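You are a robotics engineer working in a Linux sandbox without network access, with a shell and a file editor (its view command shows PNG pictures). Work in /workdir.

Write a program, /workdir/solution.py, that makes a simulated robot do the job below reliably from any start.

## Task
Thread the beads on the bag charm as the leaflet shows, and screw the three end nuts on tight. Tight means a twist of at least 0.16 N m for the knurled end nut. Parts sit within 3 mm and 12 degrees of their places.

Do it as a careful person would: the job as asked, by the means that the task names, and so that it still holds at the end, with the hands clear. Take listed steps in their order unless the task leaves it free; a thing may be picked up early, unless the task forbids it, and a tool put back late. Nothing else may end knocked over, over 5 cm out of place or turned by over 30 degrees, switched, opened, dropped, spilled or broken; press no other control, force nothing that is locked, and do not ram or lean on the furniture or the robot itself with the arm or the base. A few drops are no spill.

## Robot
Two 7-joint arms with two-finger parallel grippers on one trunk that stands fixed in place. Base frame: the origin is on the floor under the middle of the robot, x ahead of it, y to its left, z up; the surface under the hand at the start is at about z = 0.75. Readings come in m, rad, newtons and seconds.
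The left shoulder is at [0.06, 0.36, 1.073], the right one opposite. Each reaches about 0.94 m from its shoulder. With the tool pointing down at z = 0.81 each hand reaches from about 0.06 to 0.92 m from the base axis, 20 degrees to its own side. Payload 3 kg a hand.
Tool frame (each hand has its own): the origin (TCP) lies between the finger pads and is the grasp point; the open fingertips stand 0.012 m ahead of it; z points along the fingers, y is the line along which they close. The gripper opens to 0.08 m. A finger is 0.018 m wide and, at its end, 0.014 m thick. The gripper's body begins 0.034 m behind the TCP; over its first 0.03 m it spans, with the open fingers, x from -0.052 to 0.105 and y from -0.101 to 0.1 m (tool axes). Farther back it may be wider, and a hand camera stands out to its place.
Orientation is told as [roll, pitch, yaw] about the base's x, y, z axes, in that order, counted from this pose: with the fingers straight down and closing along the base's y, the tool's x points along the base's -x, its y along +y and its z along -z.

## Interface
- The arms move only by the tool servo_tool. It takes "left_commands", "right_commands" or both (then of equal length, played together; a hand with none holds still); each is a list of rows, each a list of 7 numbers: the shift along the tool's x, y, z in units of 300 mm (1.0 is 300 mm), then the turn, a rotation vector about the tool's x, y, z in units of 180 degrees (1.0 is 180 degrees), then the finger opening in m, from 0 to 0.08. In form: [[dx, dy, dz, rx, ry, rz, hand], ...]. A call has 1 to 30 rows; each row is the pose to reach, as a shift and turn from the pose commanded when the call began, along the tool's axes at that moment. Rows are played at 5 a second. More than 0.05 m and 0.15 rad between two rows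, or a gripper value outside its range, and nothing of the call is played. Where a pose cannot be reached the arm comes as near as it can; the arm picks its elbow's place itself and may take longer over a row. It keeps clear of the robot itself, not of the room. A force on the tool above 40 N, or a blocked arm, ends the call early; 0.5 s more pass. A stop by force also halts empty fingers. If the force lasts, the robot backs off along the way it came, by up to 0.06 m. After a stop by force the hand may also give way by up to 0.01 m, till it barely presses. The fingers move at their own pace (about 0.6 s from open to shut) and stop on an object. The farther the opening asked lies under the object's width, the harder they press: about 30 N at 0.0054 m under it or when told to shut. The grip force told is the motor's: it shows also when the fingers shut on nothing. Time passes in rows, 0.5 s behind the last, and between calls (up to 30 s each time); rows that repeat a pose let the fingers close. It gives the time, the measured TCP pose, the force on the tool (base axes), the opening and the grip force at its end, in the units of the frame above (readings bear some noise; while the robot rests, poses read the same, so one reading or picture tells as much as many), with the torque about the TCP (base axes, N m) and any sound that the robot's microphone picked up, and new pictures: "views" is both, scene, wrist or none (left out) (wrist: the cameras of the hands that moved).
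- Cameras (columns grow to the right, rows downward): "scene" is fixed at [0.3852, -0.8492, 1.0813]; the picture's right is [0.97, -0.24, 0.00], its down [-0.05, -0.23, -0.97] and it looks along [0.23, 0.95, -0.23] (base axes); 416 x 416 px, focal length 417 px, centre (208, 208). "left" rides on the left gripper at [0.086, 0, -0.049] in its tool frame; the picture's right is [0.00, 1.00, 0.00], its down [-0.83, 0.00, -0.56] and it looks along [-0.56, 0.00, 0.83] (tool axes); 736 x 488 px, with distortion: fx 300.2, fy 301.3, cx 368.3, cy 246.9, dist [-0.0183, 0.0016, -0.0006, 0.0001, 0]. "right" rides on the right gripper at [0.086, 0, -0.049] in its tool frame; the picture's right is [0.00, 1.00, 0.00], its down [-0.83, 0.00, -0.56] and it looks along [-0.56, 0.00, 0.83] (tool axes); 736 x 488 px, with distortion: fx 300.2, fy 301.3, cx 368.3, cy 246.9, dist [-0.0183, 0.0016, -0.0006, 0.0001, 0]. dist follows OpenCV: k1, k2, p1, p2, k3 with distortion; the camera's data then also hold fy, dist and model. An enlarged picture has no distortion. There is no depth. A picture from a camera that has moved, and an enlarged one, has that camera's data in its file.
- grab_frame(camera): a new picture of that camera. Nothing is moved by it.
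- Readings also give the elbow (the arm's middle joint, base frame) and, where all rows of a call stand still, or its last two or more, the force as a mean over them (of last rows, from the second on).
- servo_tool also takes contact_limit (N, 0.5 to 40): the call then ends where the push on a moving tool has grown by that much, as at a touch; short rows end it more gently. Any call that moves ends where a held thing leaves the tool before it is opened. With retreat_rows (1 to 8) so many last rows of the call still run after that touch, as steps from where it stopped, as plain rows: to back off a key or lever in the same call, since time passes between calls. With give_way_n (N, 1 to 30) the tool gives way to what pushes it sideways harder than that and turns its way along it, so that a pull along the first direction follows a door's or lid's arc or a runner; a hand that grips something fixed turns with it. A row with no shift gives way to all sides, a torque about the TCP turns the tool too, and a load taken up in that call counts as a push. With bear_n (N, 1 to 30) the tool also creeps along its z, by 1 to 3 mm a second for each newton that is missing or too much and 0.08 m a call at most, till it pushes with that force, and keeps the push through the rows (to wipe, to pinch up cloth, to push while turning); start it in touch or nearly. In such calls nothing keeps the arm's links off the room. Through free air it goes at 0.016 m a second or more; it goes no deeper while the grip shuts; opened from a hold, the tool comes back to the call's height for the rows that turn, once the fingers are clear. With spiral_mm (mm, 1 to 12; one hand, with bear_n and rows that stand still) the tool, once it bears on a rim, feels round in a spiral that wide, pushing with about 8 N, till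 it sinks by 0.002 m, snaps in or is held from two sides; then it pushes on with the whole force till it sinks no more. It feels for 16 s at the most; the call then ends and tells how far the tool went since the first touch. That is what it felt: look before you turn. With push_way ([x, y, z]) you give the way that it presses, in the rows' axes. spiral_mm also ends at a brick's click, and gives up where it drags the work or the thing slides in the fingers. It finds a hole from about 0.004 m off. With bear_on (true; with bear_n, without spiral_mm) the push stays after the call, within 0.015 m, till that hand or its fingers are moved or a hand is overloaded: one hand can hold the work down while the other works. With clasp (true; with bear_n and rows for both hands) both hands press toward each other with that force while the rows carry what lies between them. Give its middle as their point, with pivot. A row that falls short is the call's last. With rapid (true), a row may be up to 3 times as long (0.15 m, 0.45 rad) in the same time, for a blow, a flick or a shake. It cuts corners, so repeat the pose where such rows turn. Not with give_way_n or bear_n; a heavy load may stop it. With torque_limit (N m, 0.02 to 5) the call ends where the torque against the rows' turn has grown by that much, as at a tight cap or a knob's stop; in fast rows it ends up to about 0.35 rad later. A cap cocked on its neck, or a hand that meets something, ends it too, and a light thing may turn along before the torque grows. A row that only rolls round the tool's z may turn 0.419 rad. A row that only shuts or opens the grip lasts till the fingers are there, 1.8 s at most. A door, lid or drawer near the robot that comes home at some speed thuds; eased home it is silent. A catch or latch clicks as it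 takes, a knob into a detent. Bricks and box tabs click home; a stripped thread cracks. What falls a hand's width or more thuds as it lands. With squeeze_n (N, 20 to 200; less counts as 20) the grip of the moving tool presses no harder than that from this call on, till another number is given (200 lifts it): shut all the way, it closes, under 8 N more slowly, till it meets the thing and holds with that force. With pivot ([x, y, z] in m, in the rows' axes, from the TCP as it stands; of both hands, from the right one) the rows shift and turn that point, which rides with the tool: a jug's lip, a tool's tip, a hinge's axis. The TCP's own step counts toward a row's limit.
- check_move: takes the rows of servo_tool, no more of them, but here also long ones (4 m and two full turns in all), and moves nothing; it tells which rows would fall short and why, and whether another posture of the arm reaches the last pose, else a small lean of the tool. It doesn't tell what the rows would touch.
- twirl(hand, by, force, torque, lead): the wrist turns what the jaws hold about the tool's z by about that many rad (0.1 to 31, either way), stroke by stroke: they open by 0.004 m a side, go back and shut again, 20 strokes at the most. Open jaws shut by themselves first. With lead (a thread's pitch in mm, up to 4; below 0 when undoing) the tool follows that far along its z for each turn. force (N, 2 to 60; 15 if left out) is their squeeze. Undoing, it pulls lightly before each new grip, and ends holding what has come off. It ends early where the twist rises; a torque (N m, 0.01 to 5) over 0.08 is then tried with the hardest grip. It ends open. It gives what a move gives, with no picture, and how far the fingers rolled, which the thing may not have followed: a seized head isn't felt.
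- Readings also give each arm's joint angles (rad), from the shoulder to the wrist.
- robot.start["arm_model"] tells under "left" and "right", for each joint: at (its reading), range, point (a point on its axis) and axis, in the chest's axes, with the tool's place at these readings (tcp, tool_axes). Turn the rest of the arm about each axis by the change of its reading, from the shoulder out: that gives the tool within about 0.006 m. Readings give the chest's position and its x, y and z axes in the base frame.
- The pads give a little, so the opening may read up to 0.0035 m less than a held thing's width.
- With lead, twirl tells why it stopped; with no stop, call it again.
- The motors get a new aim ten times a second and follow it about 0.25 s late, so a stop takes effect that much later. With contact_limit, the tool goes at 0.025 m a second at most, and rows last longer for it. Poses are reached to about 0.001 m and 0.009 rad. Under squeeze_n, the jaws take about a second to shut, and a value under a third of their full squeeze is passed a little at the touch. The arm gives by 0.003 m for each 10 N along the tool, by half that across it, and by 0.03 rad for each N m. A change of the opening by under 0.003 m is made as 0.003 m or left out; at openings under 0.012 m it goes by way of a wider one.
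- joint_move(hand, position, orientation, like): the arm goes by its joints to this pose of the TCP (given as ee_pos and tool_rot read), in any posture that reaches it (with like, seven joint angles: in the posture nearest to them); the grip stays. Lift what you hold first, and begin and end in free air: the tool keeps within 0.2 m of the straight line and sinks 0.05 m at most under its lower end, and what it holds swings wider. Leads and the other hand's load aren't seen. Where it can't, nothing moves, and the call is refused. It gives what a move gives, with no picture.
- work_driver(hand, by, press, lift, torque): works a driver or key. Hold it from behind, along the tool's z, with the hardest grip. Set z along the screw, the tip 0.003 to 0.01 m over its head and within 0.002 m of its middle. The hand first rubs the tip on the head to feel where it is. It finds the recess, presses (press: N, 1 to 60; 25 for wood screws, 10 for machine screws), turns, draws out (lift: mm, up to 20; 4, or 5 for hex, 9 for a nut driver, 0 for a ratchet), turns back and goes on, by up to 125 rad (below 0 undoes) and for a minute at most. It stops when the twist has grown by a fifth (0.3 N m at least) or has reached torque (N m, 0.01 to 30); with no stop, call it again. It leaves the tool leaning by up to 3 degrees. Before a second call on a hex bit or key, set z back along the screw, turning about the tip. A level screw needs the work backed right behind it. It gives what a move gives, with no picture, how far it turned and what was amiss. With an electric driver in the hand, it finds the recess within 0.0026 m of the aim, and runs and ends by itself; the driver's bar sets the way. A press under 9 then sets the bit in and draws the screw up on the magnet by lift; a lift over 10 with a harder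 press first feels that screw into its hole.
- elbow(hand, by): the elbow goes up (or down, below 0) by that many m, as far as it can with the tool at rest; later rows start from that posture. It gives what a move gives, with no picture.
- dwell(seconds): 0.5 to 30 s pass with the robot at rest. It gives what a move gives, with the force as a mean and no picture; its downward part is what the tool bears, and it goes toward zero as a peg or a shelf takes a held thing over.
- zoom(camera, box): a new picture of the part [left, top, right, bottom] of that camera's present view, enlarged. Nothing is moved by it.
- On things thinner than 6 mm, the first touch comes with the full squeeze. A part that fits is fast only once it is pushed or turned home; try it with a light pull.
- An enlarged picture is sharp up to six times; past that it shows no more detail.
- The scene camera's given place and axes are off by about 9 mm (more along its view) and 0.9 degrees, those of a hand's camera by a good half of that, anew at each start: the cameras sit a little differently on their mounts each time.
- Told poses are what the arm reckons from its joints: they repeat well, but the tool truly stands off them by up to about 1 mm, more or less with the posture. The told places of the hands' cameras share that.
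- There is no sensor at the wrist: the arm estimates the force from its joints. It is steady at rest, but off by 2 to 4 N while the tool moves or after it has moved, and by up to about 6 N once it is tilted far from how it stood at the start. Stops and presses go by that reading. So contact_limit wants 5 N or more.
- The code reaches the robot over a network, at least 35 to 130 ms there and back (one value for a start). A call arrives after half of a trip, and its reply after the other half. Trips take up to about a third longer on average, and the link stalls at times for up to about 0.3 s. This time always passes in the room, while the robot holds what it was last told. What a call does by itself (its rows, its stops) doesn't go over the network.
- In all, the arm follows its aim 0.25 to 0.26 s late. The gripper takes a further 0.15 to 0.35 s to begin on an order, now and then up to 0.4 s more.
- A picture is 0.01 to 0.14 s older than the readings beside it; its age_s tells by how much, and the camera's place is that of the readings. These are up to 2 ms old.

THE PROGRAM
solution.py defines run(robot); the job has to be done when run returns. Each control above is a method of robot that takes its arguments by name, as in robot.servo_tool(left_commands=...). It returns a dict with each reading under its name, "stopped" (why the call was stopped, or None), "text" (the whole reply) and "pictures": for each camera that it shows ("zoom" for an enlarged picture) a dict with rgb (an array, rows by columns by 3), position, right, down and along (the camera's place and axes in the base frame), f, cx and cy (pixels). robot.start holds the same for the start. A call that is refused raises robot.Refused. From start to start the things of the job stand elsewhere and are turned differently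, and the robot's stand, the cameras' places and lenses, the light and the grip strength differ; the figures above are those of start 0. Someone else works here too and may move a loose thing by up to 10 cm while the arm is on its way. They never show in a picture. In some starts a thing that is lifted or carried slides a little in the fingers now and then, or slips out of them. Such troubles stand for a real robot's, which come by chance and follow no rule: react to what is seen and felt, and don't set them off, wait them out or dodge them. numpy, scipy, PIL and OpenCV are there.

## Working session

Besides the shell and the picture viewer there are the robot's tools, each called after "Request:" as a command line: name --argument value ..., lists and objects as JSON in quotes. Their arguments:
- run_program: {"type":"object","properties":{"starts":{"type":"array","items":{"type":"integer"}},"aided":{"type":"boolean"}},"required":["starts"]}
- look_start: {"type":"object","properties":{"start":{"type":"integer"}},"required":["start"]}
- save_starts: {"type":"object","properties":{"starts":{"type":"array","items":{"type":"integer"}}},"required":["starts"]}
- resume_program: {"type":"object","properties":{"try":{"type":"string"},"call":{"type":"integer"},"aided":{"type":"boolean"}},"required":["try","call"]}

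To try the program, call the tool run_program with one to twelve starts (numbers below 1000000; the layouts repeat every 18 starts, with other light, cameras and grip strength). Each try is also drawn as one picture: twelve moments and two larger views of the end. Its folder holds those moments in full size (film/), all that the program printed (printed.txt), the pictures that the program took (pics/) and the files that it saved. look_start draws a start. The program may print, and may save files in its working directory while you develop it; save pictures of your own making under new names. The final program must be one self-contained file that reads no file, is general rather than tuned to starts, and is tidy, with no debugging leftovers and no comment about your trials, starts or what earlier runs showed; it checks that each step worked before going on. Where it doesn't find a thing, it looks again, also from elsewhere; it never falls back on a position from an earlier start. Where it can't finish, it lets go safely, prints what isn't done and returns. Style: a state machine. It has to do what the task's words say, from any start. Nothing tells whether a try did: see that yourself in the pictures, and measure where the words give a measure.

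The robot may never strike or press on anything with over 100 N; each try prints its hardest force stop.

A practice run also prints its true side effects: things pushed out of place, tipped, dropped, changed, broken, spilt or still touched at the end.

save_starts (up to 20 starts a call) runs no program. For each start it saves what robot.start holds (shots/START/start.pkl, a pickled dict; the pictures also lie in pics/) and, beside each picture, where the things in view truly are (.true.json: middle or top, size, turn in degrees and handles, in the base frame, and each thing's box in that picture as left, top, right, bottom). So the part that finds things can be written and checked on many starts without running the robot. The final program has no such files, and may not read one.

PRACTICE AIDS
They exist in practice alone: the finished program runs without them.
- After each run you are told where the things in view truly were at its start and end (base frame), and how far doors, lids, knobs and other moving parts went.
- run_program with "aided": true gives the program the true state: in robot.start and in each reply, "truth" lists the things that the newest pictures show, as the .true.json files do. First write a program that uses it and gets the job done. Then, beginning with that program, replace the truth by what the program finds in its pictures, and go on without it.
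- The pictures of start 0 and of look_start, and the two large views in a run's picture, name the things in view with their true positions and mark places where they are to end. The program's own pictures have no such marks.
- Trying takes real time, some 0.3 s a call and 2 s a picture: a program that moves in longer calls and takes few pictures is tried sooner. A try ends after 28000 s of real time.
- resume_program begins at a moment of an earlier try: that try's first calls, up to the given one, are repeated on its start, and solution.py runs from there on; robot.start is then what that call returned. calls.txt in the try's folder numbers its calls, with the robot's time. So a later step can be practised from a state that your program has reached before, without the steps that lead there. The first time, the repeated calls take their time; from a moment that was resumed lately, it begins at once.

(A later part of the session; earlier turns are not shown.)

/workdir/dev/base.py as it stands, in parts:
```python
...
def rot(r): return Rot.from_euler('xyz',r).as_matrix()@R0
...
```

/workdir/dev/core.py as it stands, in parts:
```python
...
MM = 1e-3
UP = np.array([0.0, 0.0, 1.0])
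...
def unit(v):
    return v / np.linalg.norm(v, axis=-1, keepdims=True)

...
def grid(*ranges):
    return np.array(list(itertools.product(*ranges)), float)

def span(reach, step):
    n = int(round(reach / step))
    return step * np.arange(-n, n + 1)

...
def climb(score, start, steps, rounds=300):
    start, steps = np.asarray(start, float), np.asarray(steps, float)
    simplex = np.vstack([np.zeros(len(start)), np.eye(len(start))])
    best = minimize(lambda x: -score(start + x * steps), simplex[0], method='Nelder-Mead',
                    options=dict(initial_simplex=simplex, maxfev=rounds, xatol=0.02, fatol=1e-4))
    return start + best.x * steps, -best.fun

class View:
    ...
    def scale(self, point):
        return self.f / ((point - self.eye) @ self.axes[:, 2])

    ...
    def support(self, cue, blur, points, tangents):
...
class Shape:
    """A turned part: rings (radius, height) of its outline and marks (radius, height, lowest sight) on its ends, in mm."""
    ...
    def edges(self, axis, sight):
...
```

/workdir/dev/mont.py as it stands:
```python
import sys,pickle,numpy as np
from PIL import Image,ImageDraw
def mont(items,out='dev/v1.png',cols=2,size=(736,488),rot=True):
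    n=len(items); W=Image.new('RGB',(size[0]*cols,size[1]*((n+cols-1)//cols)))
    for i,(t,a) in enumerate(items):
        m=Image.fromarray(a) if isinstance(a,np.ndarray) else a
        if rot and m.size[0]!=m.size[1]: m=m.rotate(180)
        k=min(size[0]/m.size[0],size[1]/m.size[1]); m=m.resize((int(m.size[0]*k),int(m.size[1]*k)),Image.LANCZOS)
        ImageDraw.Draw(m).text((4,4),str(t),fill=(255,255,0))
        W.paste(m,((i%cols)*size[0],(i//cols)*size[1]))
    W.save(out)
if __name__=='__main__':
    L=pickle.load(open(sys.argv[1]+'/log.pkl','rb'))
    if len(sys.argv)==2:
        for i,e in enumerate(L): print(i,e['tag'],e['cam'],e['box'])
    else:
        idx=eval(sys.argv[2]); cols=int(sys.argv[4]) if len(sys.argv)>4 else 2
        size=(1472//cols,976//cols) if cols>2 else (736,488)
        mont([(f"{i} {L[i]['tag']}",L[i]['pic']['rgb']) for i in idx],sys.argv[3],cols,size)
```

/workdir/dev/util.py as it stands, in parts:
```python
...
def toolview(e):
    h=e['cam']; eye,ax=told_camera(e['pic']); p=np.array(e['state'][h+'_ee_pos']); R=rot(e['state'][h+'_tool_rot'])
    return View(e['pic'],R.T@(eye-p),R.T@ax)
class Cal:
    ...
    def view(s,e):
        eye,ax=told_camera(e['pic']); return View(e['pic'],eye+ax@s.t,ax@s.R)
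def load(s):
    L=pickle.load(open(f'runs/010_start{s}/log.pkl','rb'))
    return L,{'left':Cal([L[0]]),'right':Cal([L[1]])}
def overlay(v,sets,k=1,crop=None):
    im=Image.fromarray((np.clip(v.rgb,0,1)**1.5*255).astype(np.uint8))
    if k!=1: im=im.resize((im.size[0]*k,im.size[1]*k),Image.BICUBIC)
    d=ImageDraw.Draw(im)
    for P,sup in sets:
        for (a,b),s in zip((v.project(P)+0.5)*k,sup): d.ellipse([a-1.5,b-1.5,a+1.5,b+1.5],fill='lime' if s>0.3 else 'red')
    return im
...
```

```bash
cd /workdir; python3 dev/mont.py runs/005_start12 | tr '\n' ';' | cut -c1-900; echo; python3 dev/mont.py runs/006_start12 | tr '\n' ';' | cut -c1-1200; echo; cat > dev/t_tip.py <<'E'
from util import *
def tip_support(vs,tips,blur,m):
    sh=Shape([(m[0],0),(m[1],-m[2]),(m[1],-12)],[]); tot=0
    for v in vs:
        P,T,W=sh.edges(UP,unit(tips.mean(0)-v.eye)); k=P[:,2]>-6.5*MM
        tot=tot+v.support('yellow',round(blur*v.scale(tips[0])),tips[:,None]+P[k],T[k]).mean(1)
    return tot/len(vs),P[k],T[k]
it=[]; m=[0.55,1.65,1.5]; S=[]
for s in (0,6,7,10,14,17):
    L,C=load(s); idx=[i for i,e in enumerate(L) if e['tag']=='tip']
    bar=[t['centre'] for i in range(2,10) for t in L[i]['truth'] if t['name']=='charm bar'][0]
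    for i in idx[::2]:
        h=L[i]['cam']; vs=[C[h].view(L[i]),C[h].view(L[i+2])]
        g=np.r_[bar[:2],0.869]; c=g+grid(span(4*MM,0.5*MM),span(4*MM,0.5*MM),span(2*MM,0.5*MM))
        x=c[tip_support(vs,c,0.3*MM,m)[0].argmax()]
        y,sc=climb(lambda y:tip_support(vs,y[None,:3],0.1*MM,y[3:])[0][0],np.r_[x,m],[0.2*MM]*3+[0.1]*3,500)
        x,s2=climb(lambda y:tip_support(vs,y[None,:3],0.1*MM,m)[0][0],x,[0.2*MM]*3,200)
        R=rot(L[i]['state'][h+'_tool_rot'])
        print(s,h,round(C[h].fit,2),'err tool',np.round(R.T@(x-g)*1000,2),round(s2,2),'shape',np.round(y[3:],2),round(sc,2))
        for v in vs:
            _,P,T=tip_support([v],x[None],0,m); it.append((s,overlay(v,[(P+x,v.support('yellow',1,P+x,T))]).crop((218,93,518,393)).resize((301,300))))
mont(it[:20],'dev/v1.png',5,(294,294))
E
python3 dev/t_tip.py
```

```text
0 fing right [183, 242, 553, 488];1 teal right [305, 256, 427, 337];2 teal_pre right [306, 332, 428, 412];3 teal_shut right [306, 332, 428, 412];4 teal_held right [307, 330, 429, 410];5 probe[0.004, 0] right [291, 309, 441, 408];6 probe[0.003, 0] right [291, 309, 441, 408];7 probe[0.002, 0] right [291, 309, 441, 408];8 probe[0.001, 0] right [291, 309, 441, 408];9 probe[0, 0.003] right [291, 309, 441, 408];10 probe[0, 0.002] right [291, 309, 441, 408];11 probe[0, -0.002] right [291, 309, 441, 408];12 probe[-0.002, 0] right [291, 309, 441, 408];13 probe[0, 0] right [291, 309, 441, 408];14 after right [217, 157, 517, 356];15 nut right [305, 257, 427, 338];16 nut_pre right [306, 332, 428, 413];17 nut_shut right [306, 332, 428, 412];18 nut_held right [306, 332, 428, 413];19 nut_above right [291, 309, 441, 408];20 nut_seat right [291, 309, 441, 408];21 twirled right [291, 309, 441, 408];22 end

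0 wide right None;1 wide right None;2 nut right [305, 275, 427, 356];3 nut_pre right [306, 330, 428, 411];4 nut_shut right [305, 330, 427, 410];5 nut_held right [307, 334, 429, 415];6 probe[0.003, 0] right [291, 309, 441, 408];7 probe[0.002, 0] right [291, 309, 441, 408];8 probe[0.001, 0] right [291, 309, 441, 408];9 probe[0, 0.002] right [291, 309, 441, 408];10 probe[0, 0.001] right [291, 309, 441, 408];11 probe[0, -0.001] right [291, 309, 441, 408];12 probe[-0.001, 0] right [291, 309, 441, 408];13 probe[-0.002, 0] right [291, 309, 441, 408];14 probe[0, 0] right [291, 309, 441, 408];15 twirled right [291, 309, 441, 408];16 twirled right [291, 309, 441, 408];17 twirled right [291, 309, 441, 408];18 end right [269, 187, 469, 320];

0 left 0.87 err tool [ 0.08 -0.23 -0.87] 0.68 shape [0.51 1.69 1.5 ] 0.69
0 right 0.64 err tool [ 0.81 -1.21  0.18] 0.79 shape [0.44 1.71 1.64] 0.81
6 left 0.84 err tool [1.4  0.65 0.22] 0.79 shape [0.8  1.73 1.42] 0.81
6 right 0.47 err tool [-1.38 -0.08  0.09] 0.76 shape [0.62 1.71 1.6 ] 0.79
7 left 0.75 err tool [-1.55 -0.5   1.37] 0.66 shape [0.62 1.74 1.63] 0.7
10 left 0.76 err tool [-1.04  1.06  2.63] 0.74 shape [0.18 1.75 2.  ] 0.8
14 left 0.68 err tool [-0.83 -0.71 -1.  ] 0.78 shape [0.65 1.74 1.58] 0.82
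14 right 0.87 err tool [ 1.29 -0.1  -1.72] 0.86 shape [0.58 1.67 1.52] 0.86
17 left 0.87 err tool [-1.29  0.42 -0.11] 0.78 shape [0.42 1.71 1.61] 0.81
17 right 0.42 err tool [0.15 0.45 0.06] 0.67 shape [0.49 1.7  1.49] 0.68
```

```bash
cd /workdir; ls; ls dev runs; cat dev/core.py
```

```text
dev
pics
runs
shots
solution.py
start0
dev:
base.py
core.py
m1.py
mont.py
src
t_cal.py
t_cal2.py
t_leaf.py
t_part.py
t_surv.py
t_surv2.py
t_tip.py
tab.py
util.py
v1.png
v2.png

runs:
002_start1
003_start0
004_start0
005_start12
006_start12
007_start12
008_start12
009_start12
010_start0
010_start10
010_start14
010_start17
010_start6
010_start7
011_start12
012_start12
013_start12
import itertools
import cv2
import numpy as np
from scipy.optimize import minimize
from scipy.spatial.transform import Rotation

MM = 1e-3
UP = np.array([0.0, 0.0, 1.0])
FINGERS_DOWN = np.diag([-1.0, 1.0, -1.0])

def unit(v):
    return v / np.linalg.norm(v, axis=-1, keepdims=True)

def turn(rotvec):
    return Rotation.from_rotvec(rotvec).as_matrix()

def grid(*ranges):
    return np.array(list(itertools.product(*ranges)), float)

def span(reach, step):
    n = int(round(reach / step))
    return step * np.arange(-n, n + 1)

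def segments(ends, count):
    """Evenly spread points on straight lines, with the lines' directions."""
    ends = np.asarray(ends, float)
    share = ((np.arange(count) + 0.5) / count)[:, None]
    way = ends[:, None, 1] - ends[:, None, 0]
    points = ends[:, None, 0] + share * way
    return points.reshape(-1, 3), np.broadcast_to(unit(way), points.shape).reshape(-1, 3)

def climb(score, start, steps, rounds=300):
    start, steps = np.asarray(start, float), np.asarray(steps, float)
    simplex = np.vstack([np.zeros(len(start)), np.eye(len(start))])
    best = minimize(lambda x: -score(start + x * steps), simplex[0], method='Nelder-Mead',
                    options=dict(initial_simplex=simplex, maxfev=rounds, xatol=0.02, fatol=1e-4))
    return start + best.x * steps, -best.fun

class View:
    def __init__(self, picture, eye, axes):
        self.rgb = np.sqrt(picture['rgb'].astype(np.float32) / 255)
        self.f = picture['f']
        self.centre = np.array([picture['cx'], picture['cy']]) - 0.5
        self.eye, self.axes = eye, axes
        self.fields = {}

    def project(self, points):
        q = (points - self.eye) @ self.axes
        return self.centre + self.f * q[..., :2] / np.maximum(q[..., 2:], 1e-3)

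    def sees(self, points, margin=0):
        at = self.project(points)
        return np.all((at >= margin) & (at < np.array(self.rgb.shape[1::-1]) - margin), axis=-1)

    def scale(self, point):
        return self.f / ((point - self.eye) @ self.axes[:, 2])

    @staticmethod
    def sample(image, at):
        flat = at.reshape(-1, 2).astype(np.float32)
        rows = np.pad(flat, ((0, -len(flat) % 256), (0, 0))).reshape(-1, 256, 2)
        values = cv2.remap(image, rows, None, cv2.INTER_LINEAR).reshape(rows.shape[0] * 256, -1)
        return values[:len(flat)].reshape(at.shape[:-1] + (-1,))

    def field(self, cue, blur):
        if (cue, 0) not in self.fields:
            weights, soften, floor = CUES[cue]
            image = self.rgb if weights is None else self.rgb @ np.float32(weights)
            image = cv2.GaussianBlur(image, (0, 0), soften)
            gx, gy = (cv2.Sobel(image, -1, *order, scale=1 / 8) for order in ((1, 0), (0, 1)))
            if weights is None:
                xx, yy, xy = ((a * b).mean(axis=2) for a, b in ((gx, gx), (gy, gy), (gx, gy)))
                made = np.dstack([xx - yy, 2 * xy]) / (xx + yy + floor ** 2)[..., None]
            else:
                made = np.dstack([gx, gy]) / np.sqrt(gx ** 2 + gy ** 2 + floor ** 2)[..., None]
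            self.fields[cue, 0] = made
        if (cue, blur) not in self.fields:
            self.fields[cue, blur] = cv2.GaussianBlur(self.fields[cue, 0], (0, 0), blur)
        return self.fields[cue, blur]

    def support(self, cue, blur, points, tangents):
        at = self.project(points)
        way = self.project(points + 1e-4 * tangents) - at
        way /= np.linalg.norm(way, axis=-1, keepdims=True) + 1e-9
        nx, ny = -way[..., 1], way[..., 0]
        found = self.sample(self.field(cue, blur), at)
        if CUES[cue][0] is None:
            return found[..., 0] * (nx * nx - ny * ny) + found[..., 1] * 2 * nx * ny
        return found[..., 0] * nx + found[..., 1] * ny

CUES = {'edge': (None, 1.3, 0.002), 'dark': ((-1/3, -1/3, -1/3), 1.0, 0.02), 'yellow': ((0.6, 0.4, -1.0), 1.2, 0.02)}

def told_camera(picture):
    axes = np.array([picture['right'], picture['down'], picture['along']]).T
    return np.array(picture['position']), Rotation.from_matrix(axes).as_matrix()

def pad_edges(gap):
    """Edges of the two black finger pads in the tool frame."""
    right = np.array([[(8.55, 1, 9.8), (8.55, 8, 9.8)], [(8.55, 9.45, 9), (8.55, 9.45, -4.5)],
                      [(6, 8.2, -5.3), (-8, 8.2, -5.3)], [(-8.55, 7, -5.3), (-8.55, 1, -5.3)]]) * MM + [0, gap / 2, 0]
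    return segments(np.concatenate([right, right[:, ::-1] * [1, -1, 1]]), 10)

def fit_pads(views, gaps):
    edges = [pad_edges(gap) for gap in gaps]
    shifts = grid(*[span(16 * MM, 1.6 * MM)] * 3)
    coarse = sum(view.support('dark', 5, p + shifts[:, None], t).mean(1) for view, (p, t) in zip(views, edges))
    def score(x, blur):
        r = turn(x[3:])
        fit = np.mean([view.support('dark', blur, p @ r.T + x[:3], t @ r.T) for view, (p, t) in zip(views, edges)])
        return fit - 0.001 * np.sum((x[3:] / 0.006) ** 2)
    x = np.r_[shifts[coarse.argmax()], 0, 0, 0]
    for blur, step in ((3, 1), (1.2, 0.3), (1.2, 0.1)):
        x, fit = climb(lambda x: score(x, blur), x, step * np.repeat([MM, 0.01], 3), 400)
    return x[:3], turn(x[3:]), fit

def across(axis):
    first = unit(np.cross(axis, [1.0, 0, 0] if abs(axis[0]) < 0.8 else [0, 1.0, 0]))
    return first, np.cross(axis, first)

def circle(axis, count):
    angle = 2 * np.pi * np.arange(count)[:, None] / count
    first, second = across(axis)
    return np.cos(angle) * first + np.sin(angle) * second

class Shape:
    """A turned part: rings (radius, height) of its outline and marks (radius, height, lowest sight) on its ends, in mm."""
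    def __init__(self, rings, marks):
        self.rings, self.marks = np.array(rings) * MM, [(r * MM, h * MM, low) for r, h, low in marks]
        self.radius, self.half = self.rings.max(axis=0)

    def edges(self, axis, sight):
        normals = circle(sight, 72)
        along = normals @ axis
        outward = normals - along[:, None] * axis
        size = np.linalg.norm(outward, axis=1) + 1e-9
        ring = self.rings[(np.outer(size, self.rings[:, 0]) + np.outer(along, self.rings[:, 1])).argmax(axis=1)]
        rim = ring[:, :1] * outward / size[:, None] + ring[:, 1:] * axis
        rim = np.vstack([rim, rim[0]])
        steps = np.diff(rim, axis=0)
        length = np.r_[0, np.cumsum(np.linalg.norm(steps - np.outer(steps @ sight, sight), axis=1))]
        points = np.stack([np.interp(np.linspace(0, length[-1], 48, endpoint=False), length, c) for c in rim.T], axis=1)
        found = [(points, unit(np.roll(points, -1, 0) - np.roll(points, 1, 0)), np.ones(48))]
        spokes = circle(axis, 16)
        for radius, height, lowest in self.marks:
            facing = -np.sign(height) * (sight @ axis)
            weight = np.clip((facing - lowest) / 0.25, 0, 1)
            if weight > 0:
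                found.append((radius * spokes + height * axis, np.cross(axis, spokes), np.full(16, weight)))
        return [np.concatenate(column) for column in zip(*found)]

def bead(radius, height):
    side = [(radius, 0.2 * height), (0.87 * radius, 0.4 * height), (0.62 * radius, 0.5 * height)]
    ends = [(3.3, 0.5 * height, 0.15), (2.2, 0.5 * height - 1.1, 0.6)]
    return Shape(side + [(r, -h) for r, h in side], ends + [(r, -h, low) for r, h, low in ends])

SHAPES = {'gold': bead(7.4, 11), 'teal': bead(8.85, 12), 'white': bead(8.45, 14), 'red': bead(9.45, 15),
          'nut': Shape([(7.2, -7), (7.2, 3.5), (4, 6.3), (0.5, 7)], [(6.9, 4, 0.55), (2.6, -7, 0.15)])}

def part_support(views, shape, centres, axis, blur):
    """How well the pictures show the part at each of the centres."""
    total = 0
    middle = centres.mean(axis=0)
    for view in views:
        points, tangents, weights = shape.edges(axis, unit(middle - view.eye))
        pixels = round(blur * view.scale(middle), 0) if blur else 0
        total = total + (view.support('edge', pixels, centres[:, None] + points, tangents) - 0.3) @ weights / 48
    return total / len(views) + 0.3
```

```bash
cd /workdir; cat dev/base.py; cat dev/util.py; cat dev/t_part.py
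```

```text
import numpy as np, pickle, os
from scipy.spatial.transform import Rotation as Rot
R0=np.diag([-1.,1,-1])
def rot(r): return Rot.from_euler('xyz',r).as_matrix()@R0
def ori(yaw=0,lean=0): return Rot.from_euler('ZY',[np.radians(yaw),-np.radians(lean)]).as_matrix()@R0
class Dev:
    def __init__(s,robot):
        s.r=robot; s.cur=robot.start; s.log=[]; s.g={k:robot.start[k+'_finger_gap'] for k in('left','right')}
        s.g={k:min(v,0.08) for k,v in s.g.items()}
        s.cmd={k:s.pose(k) for k in('left','right')}
    def pose(s,h): return np.array(s.cur[h+'_ee_pos']),rot(s.cur[h+'_tool_rot'])
    def note(s,r,h,tag=''):
        s.cur=r
        print(tag,'t',r['time_s'],h,r[h+'_ee_pos'],r[h+'_tool_rot'],'F',r[h+'_wrist_force'],'T',r[h+'_ft_torque'],'gap',r[h+'_finger_gap'],r[h+'_grip_force'],r['stopped'])
        extra=[l for l in r['text'].split('\n') if not l.startswith(('left','right','chest','time_s','stops so'))]
        if extra: print('   ',extra)
    def go(s,h,p=None,R=None,g=None,step=0.04,hold=0,tag='',**kw):
        p0,Ra=s.cmd[h]
        if g is not None: s.g[h]=g
        d=np.zeros(3) if p is None else Ra.T@(np.array(p)-p0)
        w=np.zeros(3) if R is None else Rot.from_matrix(Ra.T@R).as_rotvec()
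        n=int(max(np.linalg.norm(d)/step,np.linalg.norm(w)/0.12))+1
        rows=[list(d*(i+1)/n/0.3)+list(w*(i+1)/n/np.pi)+[s.g[h]] for i in range(n)]
        rows+=[rows[-1]]*hold
        r=s.r.servo_tool(**{h+'_commands':[[float(v) for v in x] for x in rows]},**kw)
        s.note(r,h,tag)
        tp,tR=p0+Ra@d,Ra@Rot.from_rotvec(w).as_matrix(); mp,mR=s.pose(h)
        ew=Rot.from_matrix(mR@tR.T).as_rotvec()
        print('      err',np.round((mp-tp)*1000,1),np.round(ew*1000))
        s.cmd[h]=(mp,mR) if r['stopped'] else (tp+0.2*(mp-tp),Rot.from_rotvec(0.2*ew).as_matrix()@tR)
        return r
    def snap(s,cam,tag,box=None,at=None,half=None):
        if at is not None:
            c=s.camera(cam); q=c[1].T@(np.array(at)-c[0]); u=c[3]+c[2]*q[0]/q[2]; v=c[4]+c[2]*q[1]/q[2]
            hw=half; hh=half*488/736 if cam!='scene' else half
            W,H=(736,488) if cam!='scene' else (416,416)
            u=np.clip(u,hw,W-hw); v=np.clip(v,hh,H-hh)
            box=[int(u-hw),int(v-hh),int(u+hw),int(v+hh)]
        r=s.r.grab_frame(camera=cam) if box is None else s.r.zoom(camera=cam,box=box)
        p=list(r['pictures'].values())[0]
        s.log.append(dict(tag=tag,cam=cam,box=box,pic=p,state={k:v for k,v in s.cur.items() if k not in('pictures','text','arm_model')},truth=r.get('truth')))
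        return p
    def camera(s,cam):
        st=s.r.start; p=st['pictures'][cam]; Rc=np.array([p['right'],p['down'],p['along']]).T
        if cam=='scene': return p['position'],Rc,p['f'],p['cx'],p['cy']
        Rt=rot(st[cam+'_tool_rot']); t=Rt.T@(p['position']-np.array(st[cam+'_ee_pos'])); M=Rt.T@Rc
        q,R=s.pose(cam); return q+R@t,R@M,p['f'],p['cx'],p['cy']
    def save(s): pickle.dump(s.log,open('log.pkl','wb'))
import sys; sys.path.insert(0,'dev')
from core import *
import pickle,time
from base import rot
from PIL import Image,ImageDraw
from mont import mont
def toolview(e):
    h=e['cam']; eye,ax=told_camera(e['pic']); p=np.array(e['state'][h+'_ee_pos']); R=rot(e['state'][h+'_tool_rot'])
    return View(e['pic'],R.T@(eye-p),R.T@ax)
class Cal:
    def __init__(s,es):
        vs=[toolview(e) for e in es]
        t,R,s.fit=fit_pads(vs,[e['state'][e['cam']+'_finger_gap'] for e in es])
        v=vs[0]; eye=R.T@(v.eye-t); ax=R.T@v.axes
        s.t=v.axes.T@(eye-v.eye); s.R=v.axes.T@ax; s.eye=eye; s.ax=ax
    def view(s,e):
        eye,ax=told_camera(e['pic']); return View(e['pic'],eye+ax@s.t,ax@s.R)
def load(s):
    L=pickle.load(open(f'runs/010_start{s}/log.pkl','rb'))
    return L,{'left':Cal([L[0]]),'right':Cal([L[1]])}
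def overlay(v,sets,k=1,crop=None):
    im=Image.fromarray((np.clip(v.rgb,0,1)**1.5*255).astype(np.uint8))
    if k!=1: im=im.resize((im.size[0]*k,im.size[1]*k),Image.BICUBIC)
    d=ImageDraw.Draw(im)
    for P,sup in sets:
        for (a,b),s in zip((v.project(P)+0.5)*k,sup): d.ellipse([a-1.5,b-1.5,a+1.5,b+1.5],fill='lime' if s>0.3 else 'red')
    return im
def kind_of(t):
    if 'nut' in t['name']: return 'nut'
    if 'bead' in t['name'] and t.get('size'): return {0.015:'gold',0.017:'white',0.018:'teal',0.019:'red'}.get(t['size'][0])
from util import *
it=[]
def run(vs,kind,guess,tag,tr):
    sh=SHAPES[kind]; t0=time.time()
    axes=[UP]+[np.array([np.cos(a),np.sin(a),0]) for a in np.arange(12)*np.pi/12]
    best=[]
    for a in axes:
        c=grid(guess[0]+span(9*MM,MM),guess[1]+span(9*MM,MM),np.array([0.75,0.762])+(sh.half if a[2] else sh.radius))
        s=part_support(vs,sh,c,a,0.5*MM); best.append((s.max(),c[s.argmax()],a))
    best.sort(key=lambda b:-b[0])
    res=[]
    for s,c,a in [[b for b in best if b[2][2]][0],[b for b in best if not b[2][2]][0]]:
        u,w=across(a)
        f=lambda x,b: part_support(vs,sh,x[None,:3],unit(a+x[3]*u+x[4]*w),b)[0]
        x=np.r_[c,0,0]
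        x,s2=climb(lambda x:f(x,0.3*MM),x,[0.5*MM]*3+[0.08]*2,150)
        x,s2=climb(lambda x:f(x,0.15*MM),x,[0.2*MM]*3+[0.03]*2,150)
        res.append((s2,x[:3],unit(a+x[3]*u+x[4]*w),s))
    print(tag,kind,'up %.2f(%.2f) ly %.2f(%.2f)'%(res[0][0],res[0][3],res[1][0],res[1][3]),end=' ')
    s,c,a,_=max(res,key=lambda r:r[0])
    print('err',np.round((c-tr['centre'])*1000,1),'z',round(c[2]*1000,1),'axis',np.round(a,2),tr['tilt'],round(time.time()-t0,1))
    for v in vs:
        P,T,W=sh.edges(a,unit(c-v.eye)); it.append((tag,overlay(v,[(P+c,v.support('edge',2,P+c,T))])))
for s in (0,6,7,10,14,17):
    L,C=load(s); print(s,C['left'].fit,C['right'].fit)
    idx=[i for i,e in enumerate(L) if e['tag']=='part']
    for i in idx[::2]:
        e=L[i]; h=e['cam']; vs=[C[h].view(L[i]),C[h].view(L[i+1])]
        g=np.array(e['state'][h+'_ee_pos'])-[0.025,0,0.065]
        tr=[t for t in (e['truth'] or e['state']['truth']) if kind_of(t) and np.linalg.norm(t['centre']-g)<0.01]
        if tr: run(vs,kind_of(tr[0]),g,f'{s}:{i}',tr[0])
L=pickle.load(open('runs/004_start0/log.pkl','rb')); C=Cal([L[1],L[3],L[5]])
for i,k in((26,'gold'),(28,'nut'),(30,'white'),(32,'white'),(34,'teal')):
    vs=[C.view(L[i]),C.view(L[i+1])]; v=vs[0]
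    d=v.axes@np.r_[(np.array([368,243])-v.centre)/v.f,1]; g=v.eye+d*(0.766-v.eye[2])/d[2]
    tr=min([t for t in (L[i]['truth'] or L[i]['state']['truth']) if kind_of(t)],key=lambda t:np.linalg.norm(t['centre']-g))
    run(vs,k,np.array(tr['centre']),f'4:{i}',tr)
mont(it[:24],'dev/v1.png',4,(368,243)); mont(it[24:],'dev/v2.png',4,(368,243))
```

```bash
cd /workdir; cat dev/t_leaf.py; cat dev/t_surv.py; cat dev/t_surv2.py; cat dev/t_tip.py
```

```text
from util import *
def undist(e):
    p=dict(e['pic'])
    if 'dist' in p:
        K=np.array([[p['f'],0,p['cx']-.5],[0,p['fy'],p['cy']-.5],[0,0,1]]); K2=K.copy(); K2[1,1]=p['f']
        p['rgb']=cv2.undistort(p['rgb'],K,np.array(p['dist']),None,K2)
    return dict(e,pic=p)
def placed(model,poses):
    P,T=model; c,s=np.cos(poses[:,2:]),np.sin(poses[:,2:])
    sp=lambda v: np.stack([c*v[:,0]-s*v[:,1],s*v[:,0]+c*v[:,1],np.broadcast_to(v[:,2],(len(poses),len(v)))],-1)
    return sp(P)+np.c_[poses[:,:2],np.zeros(len(poses))][:,None],sp(T)
def fit_flat(views,model,cue,poses,blurs):
    def score(poses,blur):
        P,T=placed(model,poses); return np.mean([v.support(cue,blur,P,T).mean(1) for v in views],0)
    sc=np.concatenate([score(c,blurs[0]) for c in np.array_split(poses,len(poses)//4000+1)])
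    x=poses[sc.argmax()]
    for b in blurs: x,s=climb(lambda x:score(x[None],b)[0],x,np.array([MM,MM,0.005])*b,200)
    return x,s
def board_model(a=0.127,b=0.277):
    c=[(-a,-b,0.762),(-a,b,0.762),(a,b,0.762),(a,-b,0.762)]
    return segments([(c[i],c[(i+1)%4]) for i in range(4)],10)
def leaf_model(w=0.175,lean=0.45,h=0.28,z=0.753):
    top=(h*np.sin(lean),h*np.cos(lean)+z)
    c=[(top[0],w,top[1]),(0,w,z),(0,-w,z),(top[0],-w,top[1])]
    return segments([(c[i],c[i+1]) for i in range(3)],24)
if __name__=='__main__':
  it=[]
  for s in (0,6,7,10,14,17):
    L,C=load(s); vs=[C[L[i]['cam']].view(undist(L[i])) for i in (2,3)]
    t=time.time()
    x,sc=fit_flat(vs,board_model(),'dark',grid(0.7+span(0.2,0.01),span(0.3,0.01),span(0.5,0.05)),(5,2.5,1))
    tr=[t_['centre'] for t_ in L[2]['truth'] if 'board' in t_['name']]
    print(s,np.round(x,4),round(sc,2),tr,round(time.time()-t,1))
    f=lambda y,b: np.mean([v.support('edge',b,*placed(leaf_model(*y[3:]),y[None,:3])).mean() for v in vs])
    best=max(((fit_flat(vs,leaf_model(w,l),'edge',grid(x[0]+0.2+span(0.06,0.006),x[1]+span(0.08,0.006),span(0.15,0.03)),(3,)),w,l) for w in(0.165,0.18,0.195) for l in (0.35,0.45,0.55)),key=lambda r:r[0][1])
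    y=np.r_[best[0][0],best[1:]]
    for b in (3,1.5,0.7): y,sc=climb(lambda y:f(y,b),y,np.array([MM,MM,0.005,MM,0.01])*b,400)
    print('   leaf',np.round(y-np.r_[x[:2],0,0,0],4),round(sc,2))
    for v in vs:
        P,T=placed(board_model(),x[None]); P2,T2=placed(leaf_model(*y[3:]),y[None,:3])
        it.append((s,overlay(v,[(P[0],v.support('dark',1,P,T)[0]),(P2[0],v.support('edge',1,P2,T2)[0])])))
  mont(it[:6],'dev/v1.png',2); mont(it[6:],'dev/v2.png',2)
from t_leaf import *
def colour_of(view,centre):
    sight=unit(centre-view.eye); ring=circle(sight,16)
    px=view.sample(view.rgb,view.project(centre+np.concatenate([ring*r for r in(3*MM,4.2*MM,5.4*MM)])))**2
    r,g,b=np.median(px/px.sum(1,keepdims=True),axis=0)
    return r,g,b
def classify(r,g,b):
    if r>0.5 and g<0.27: return 'red'
    if r<0.24: return 'teal'
    if b<0.24: return 'gold'
    return 'pale'
def rounds(view,cells):
    sight=unit(cells-view.eye); first=unit(np.cross(sight,[1,0,0.])); second=np.cross(sight,first)
    a=np.arange(20)[:,None]*np.pi/10
    out=np.cos(a)*first[:,None]+np.sin(a)*second[:,None]; tan=np.cross(sight[:,None],out)
    blur=round(0.7*MM*view.scale(cells.mean(0)),1)
    return np.max([view.support('edge',blur,cells[:,None]+r*out,tan).mean(1) for r in(7.2*MM,8.6*MM)],0)
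def fitkind(vs,kind,c0):
    sh=SHAPES[kind]; res=[]
    for a in [UP]+[np.array([np.cos(a),np.sin(a),0]) for a in np.arange(8)*np.pi/(4 if kind=='nut' else 8)]:
        c=c0+grid(span(3*MM,0.75*MM),span(3*MM,0.75*MM),[(sh.half if a[2] else sh.radius)-0.007])
        s=part_support(vs,sh,c,a,0.0); res.append((s.max(),c[s.argmax()],a))
    return max(res,key=lambda r:r[0]),res[0][0]
if __name__=='__main__':
  it=[]
  for s in (0,6,7,10,14,17):
    L,C=load(s); vs=[C[L[i]['cam']].view(L[i]) for i in (4,5,7,9)]
    TR={tuple(t['centre']):t for i in range(2,10) for t in (L[i]['truth'] or [])}.values()
    bc=np.array([t['centre'] for t in TR if 'board' in t['name']][0])
    x,sc=fit_flat(vs,board_model(),'dark',grid(bc[0]+0.005+span(0.02,0.002),bc[1]+span(0.02,0.002),span(0.03,0.01)),(2,1))
    print('==',s,np.round((x-[bc[0],bc[1],0])*1000,1),round(sc,2))
    for v in vs:
        t0=time.time()
        g=grid(span(0.2,2*MM),span(0.38,2*MM),[0]); inside=(abs(g[:,0])<0.13)&(abs(g[:,1])<0.28)
        cells=g+[x[0],x[1],0.757]+inside[:,None]*[0,0,0.012]
        ok=v.sees(cells,12)&~((abs(g[:,0]-0.01)<0.032)&(abs(g[:,1])<0.065))
        cells=cells[ok]; sc=rounds(v,cells); out=[]; sets=[]
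        while sc.max()>0.22:
            i=sc.argmax(); c=cells[i]; col=colour_of(v,c); k=classify(*col)
            f={kk:fitkind([v],kk,c) for kk in ([k] if k!='pale' else['white','nut'])}
            k=max(f,key=lambda k:f[k][0][0]); (s2,c2,a),up=f[k]
            tr=[t for t in TR if kind_of(t) and np.linalg.norm(t['centre']-c)<0.015]
            tag=(kind_of(tr[0])+str(tr[0]['tilt'] or '')) if tr else 'NONE'
            out.append('%s>%s %.2f %s%s e%.0f'%(tag,k,sc[i],'/'.join('%.2f'%f[q][0][0] for q in f),'' if a[2] else 'L',np.linalg.norm(c2-tr[0]['centre'])*1000 if tr else 0))
            P,T,W=SHAPES[k].edges(a,unit(c2-v.eye)); sets.append(((P+c2)[::3],np.full(len(P),1. if tr else 0)))
            sc[np.linalg.norm(cells-c,axis=1)<0.014]=0
        miss=[kind_of(t) for t in TR if kind_of(t) and v.sees(np.array(t['centre']),14) and not any(np.linalg.norm(q[0].mean(0)-t['centre'])<0.012 for q in sets)]
        print('  ',' | '.join(out),'MISS',miss,round(time.time()-t0,1)); it.append((s,overlay(v,sets)))
  mont(it[:12],'dev/v1.png',3,(490,325)); mont(it[12:],'dev/v2.png',3,(490,325))
from t_surv import *
import core
core.CUES['edge']=(None,1.3,float(sys.argv[1]))
it=[]
for s in (0,6,7,10,14,17):
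    L,C=load(s); vs=[C[L[i]['cam']].view(L[i]) for i in (4,5,7,9)]
    TR={tuple(t['centre']):t for i in range(2,10) for t in (L[i]['truth'] or [])}.values()
    x=np.array([t['centre'] for t in TR if 'board' in t['name']][0])
    for v in vs:
        g=grid(span(0.2,2*MM),span(0.38,2*MM),[0]); inside=(abs(g[:,0])<0.13)&(abs(g[:,1])<0.28)
        cells=g+[x[0],x[1],0.757]+inside[:,None]*[0,0,0.012]
        ok=v.sees(cells,18)&~((abs(g[:,0]-0.01)<0.032)&(abs(g[:,1])<0.065))
        cells=cells[ok]; sc=rounds(v,cells)
        while sc.max()>0.4:
            i=sc.argmax(); c=cells[i]; col=colour_of(v,c); k=classify(*col)
            tr=[t for t in TR if kind_of(t) and np.linalg.norm(t['centre']-c)<0.018]
            tag=(kind_of(tr[0])+str(tr[0]['tilt'] or '')) if tr else 'NONE'
            if k=='pale' or tag=='NONE' or sc[i]<0.6 or not tag.startswith(k):
                im=cv2.getRectSubPix((v.rgb**2*255).astype(np.uint8),(56,56),tuple(map(float,v.project(c))))
                it.append((tag,'%s %.2f\n%d %s'%(tag,sc[i],s,k),im))
            sc[np.linalg.norm((cells-c)[:,:2],axis=1)<0.016]=0
it.sort(key=lambda a:a[0]); print(len(it))
mont([a[1:] for a in it][:168],'dev/v1.png',14,(106,106),rot=False)
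from util import *
def tip_support(vs,tips,blur,m):
    sh=Shape([(m[0],0),(m[1],-m[2]),(m[1],-12)],[]); tot=0
    for v in vs:
        P,T,W=sh.edges(UP,unit(tips.mean(0)-v.eye)); k=P[:,2]>-6.5*MM
        tot=tot+v.support('yellow',round(blur*v.scale(tips[0])),tips[:,None]+P[k],T[k]).mean(1)
    return tot/len(vs),P[k],T[k]
it=[]; m=[0.55,1.65,1.5]; S=[]
for s in (0,6,7,10,14,17):
    L,C=load(s); idx=[i for i,e in enumerate(L) if e['tag']=='tip']
    bar=[t['centre'] for i in range(2,10) for t in L[i]['truth'] if t['name']=='charm bar'][0]
    for i in idx[::2]:
        h=L[i]['cam']; vs=[C[h].view(L[i]),C[h].view(L[i+2])]
        g=np.r_[bar[:2],0.869]; c=g+grid(span(4*MM,0.5*MM),span(4*MM,0.5*MM),span(2*MM,0.5*MM))
        x=c[tip_support(vs,c,0.3*MM,m)[0].argmax()]
        y,sc=climb(lambda y:tip_support(vs,y[None,:3],0.1*MM,y[3:])[0][0],np.r_[x,m],[0.2*MM]*3+[0.1]*3,500)
        x,s2=climb(lambda y:tip_support(vs,y[None,:3],0.1*MM,m)[0][0],x,[0.2*MM]*3,200)
        R=rot(L[i]['state'][h+'_tool_rot'])
        print(s,h,round(C[h].fit,2),'err tool',np.round(R.T@(x-g)*1000,2),round(s2,2),'shape',np.round(y[3:],2),round(sc,2))
        for v in vs:
            _,P,T=tip_support([v],x[None],0,m); it.append((s,overlay(v,[(P+x,v.support('yellow',1,P+x,T))]).crop((218,93,518,393)).resize((301,300))))
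mont(it[:20],'dev/v1.png',5,(294,294))
```

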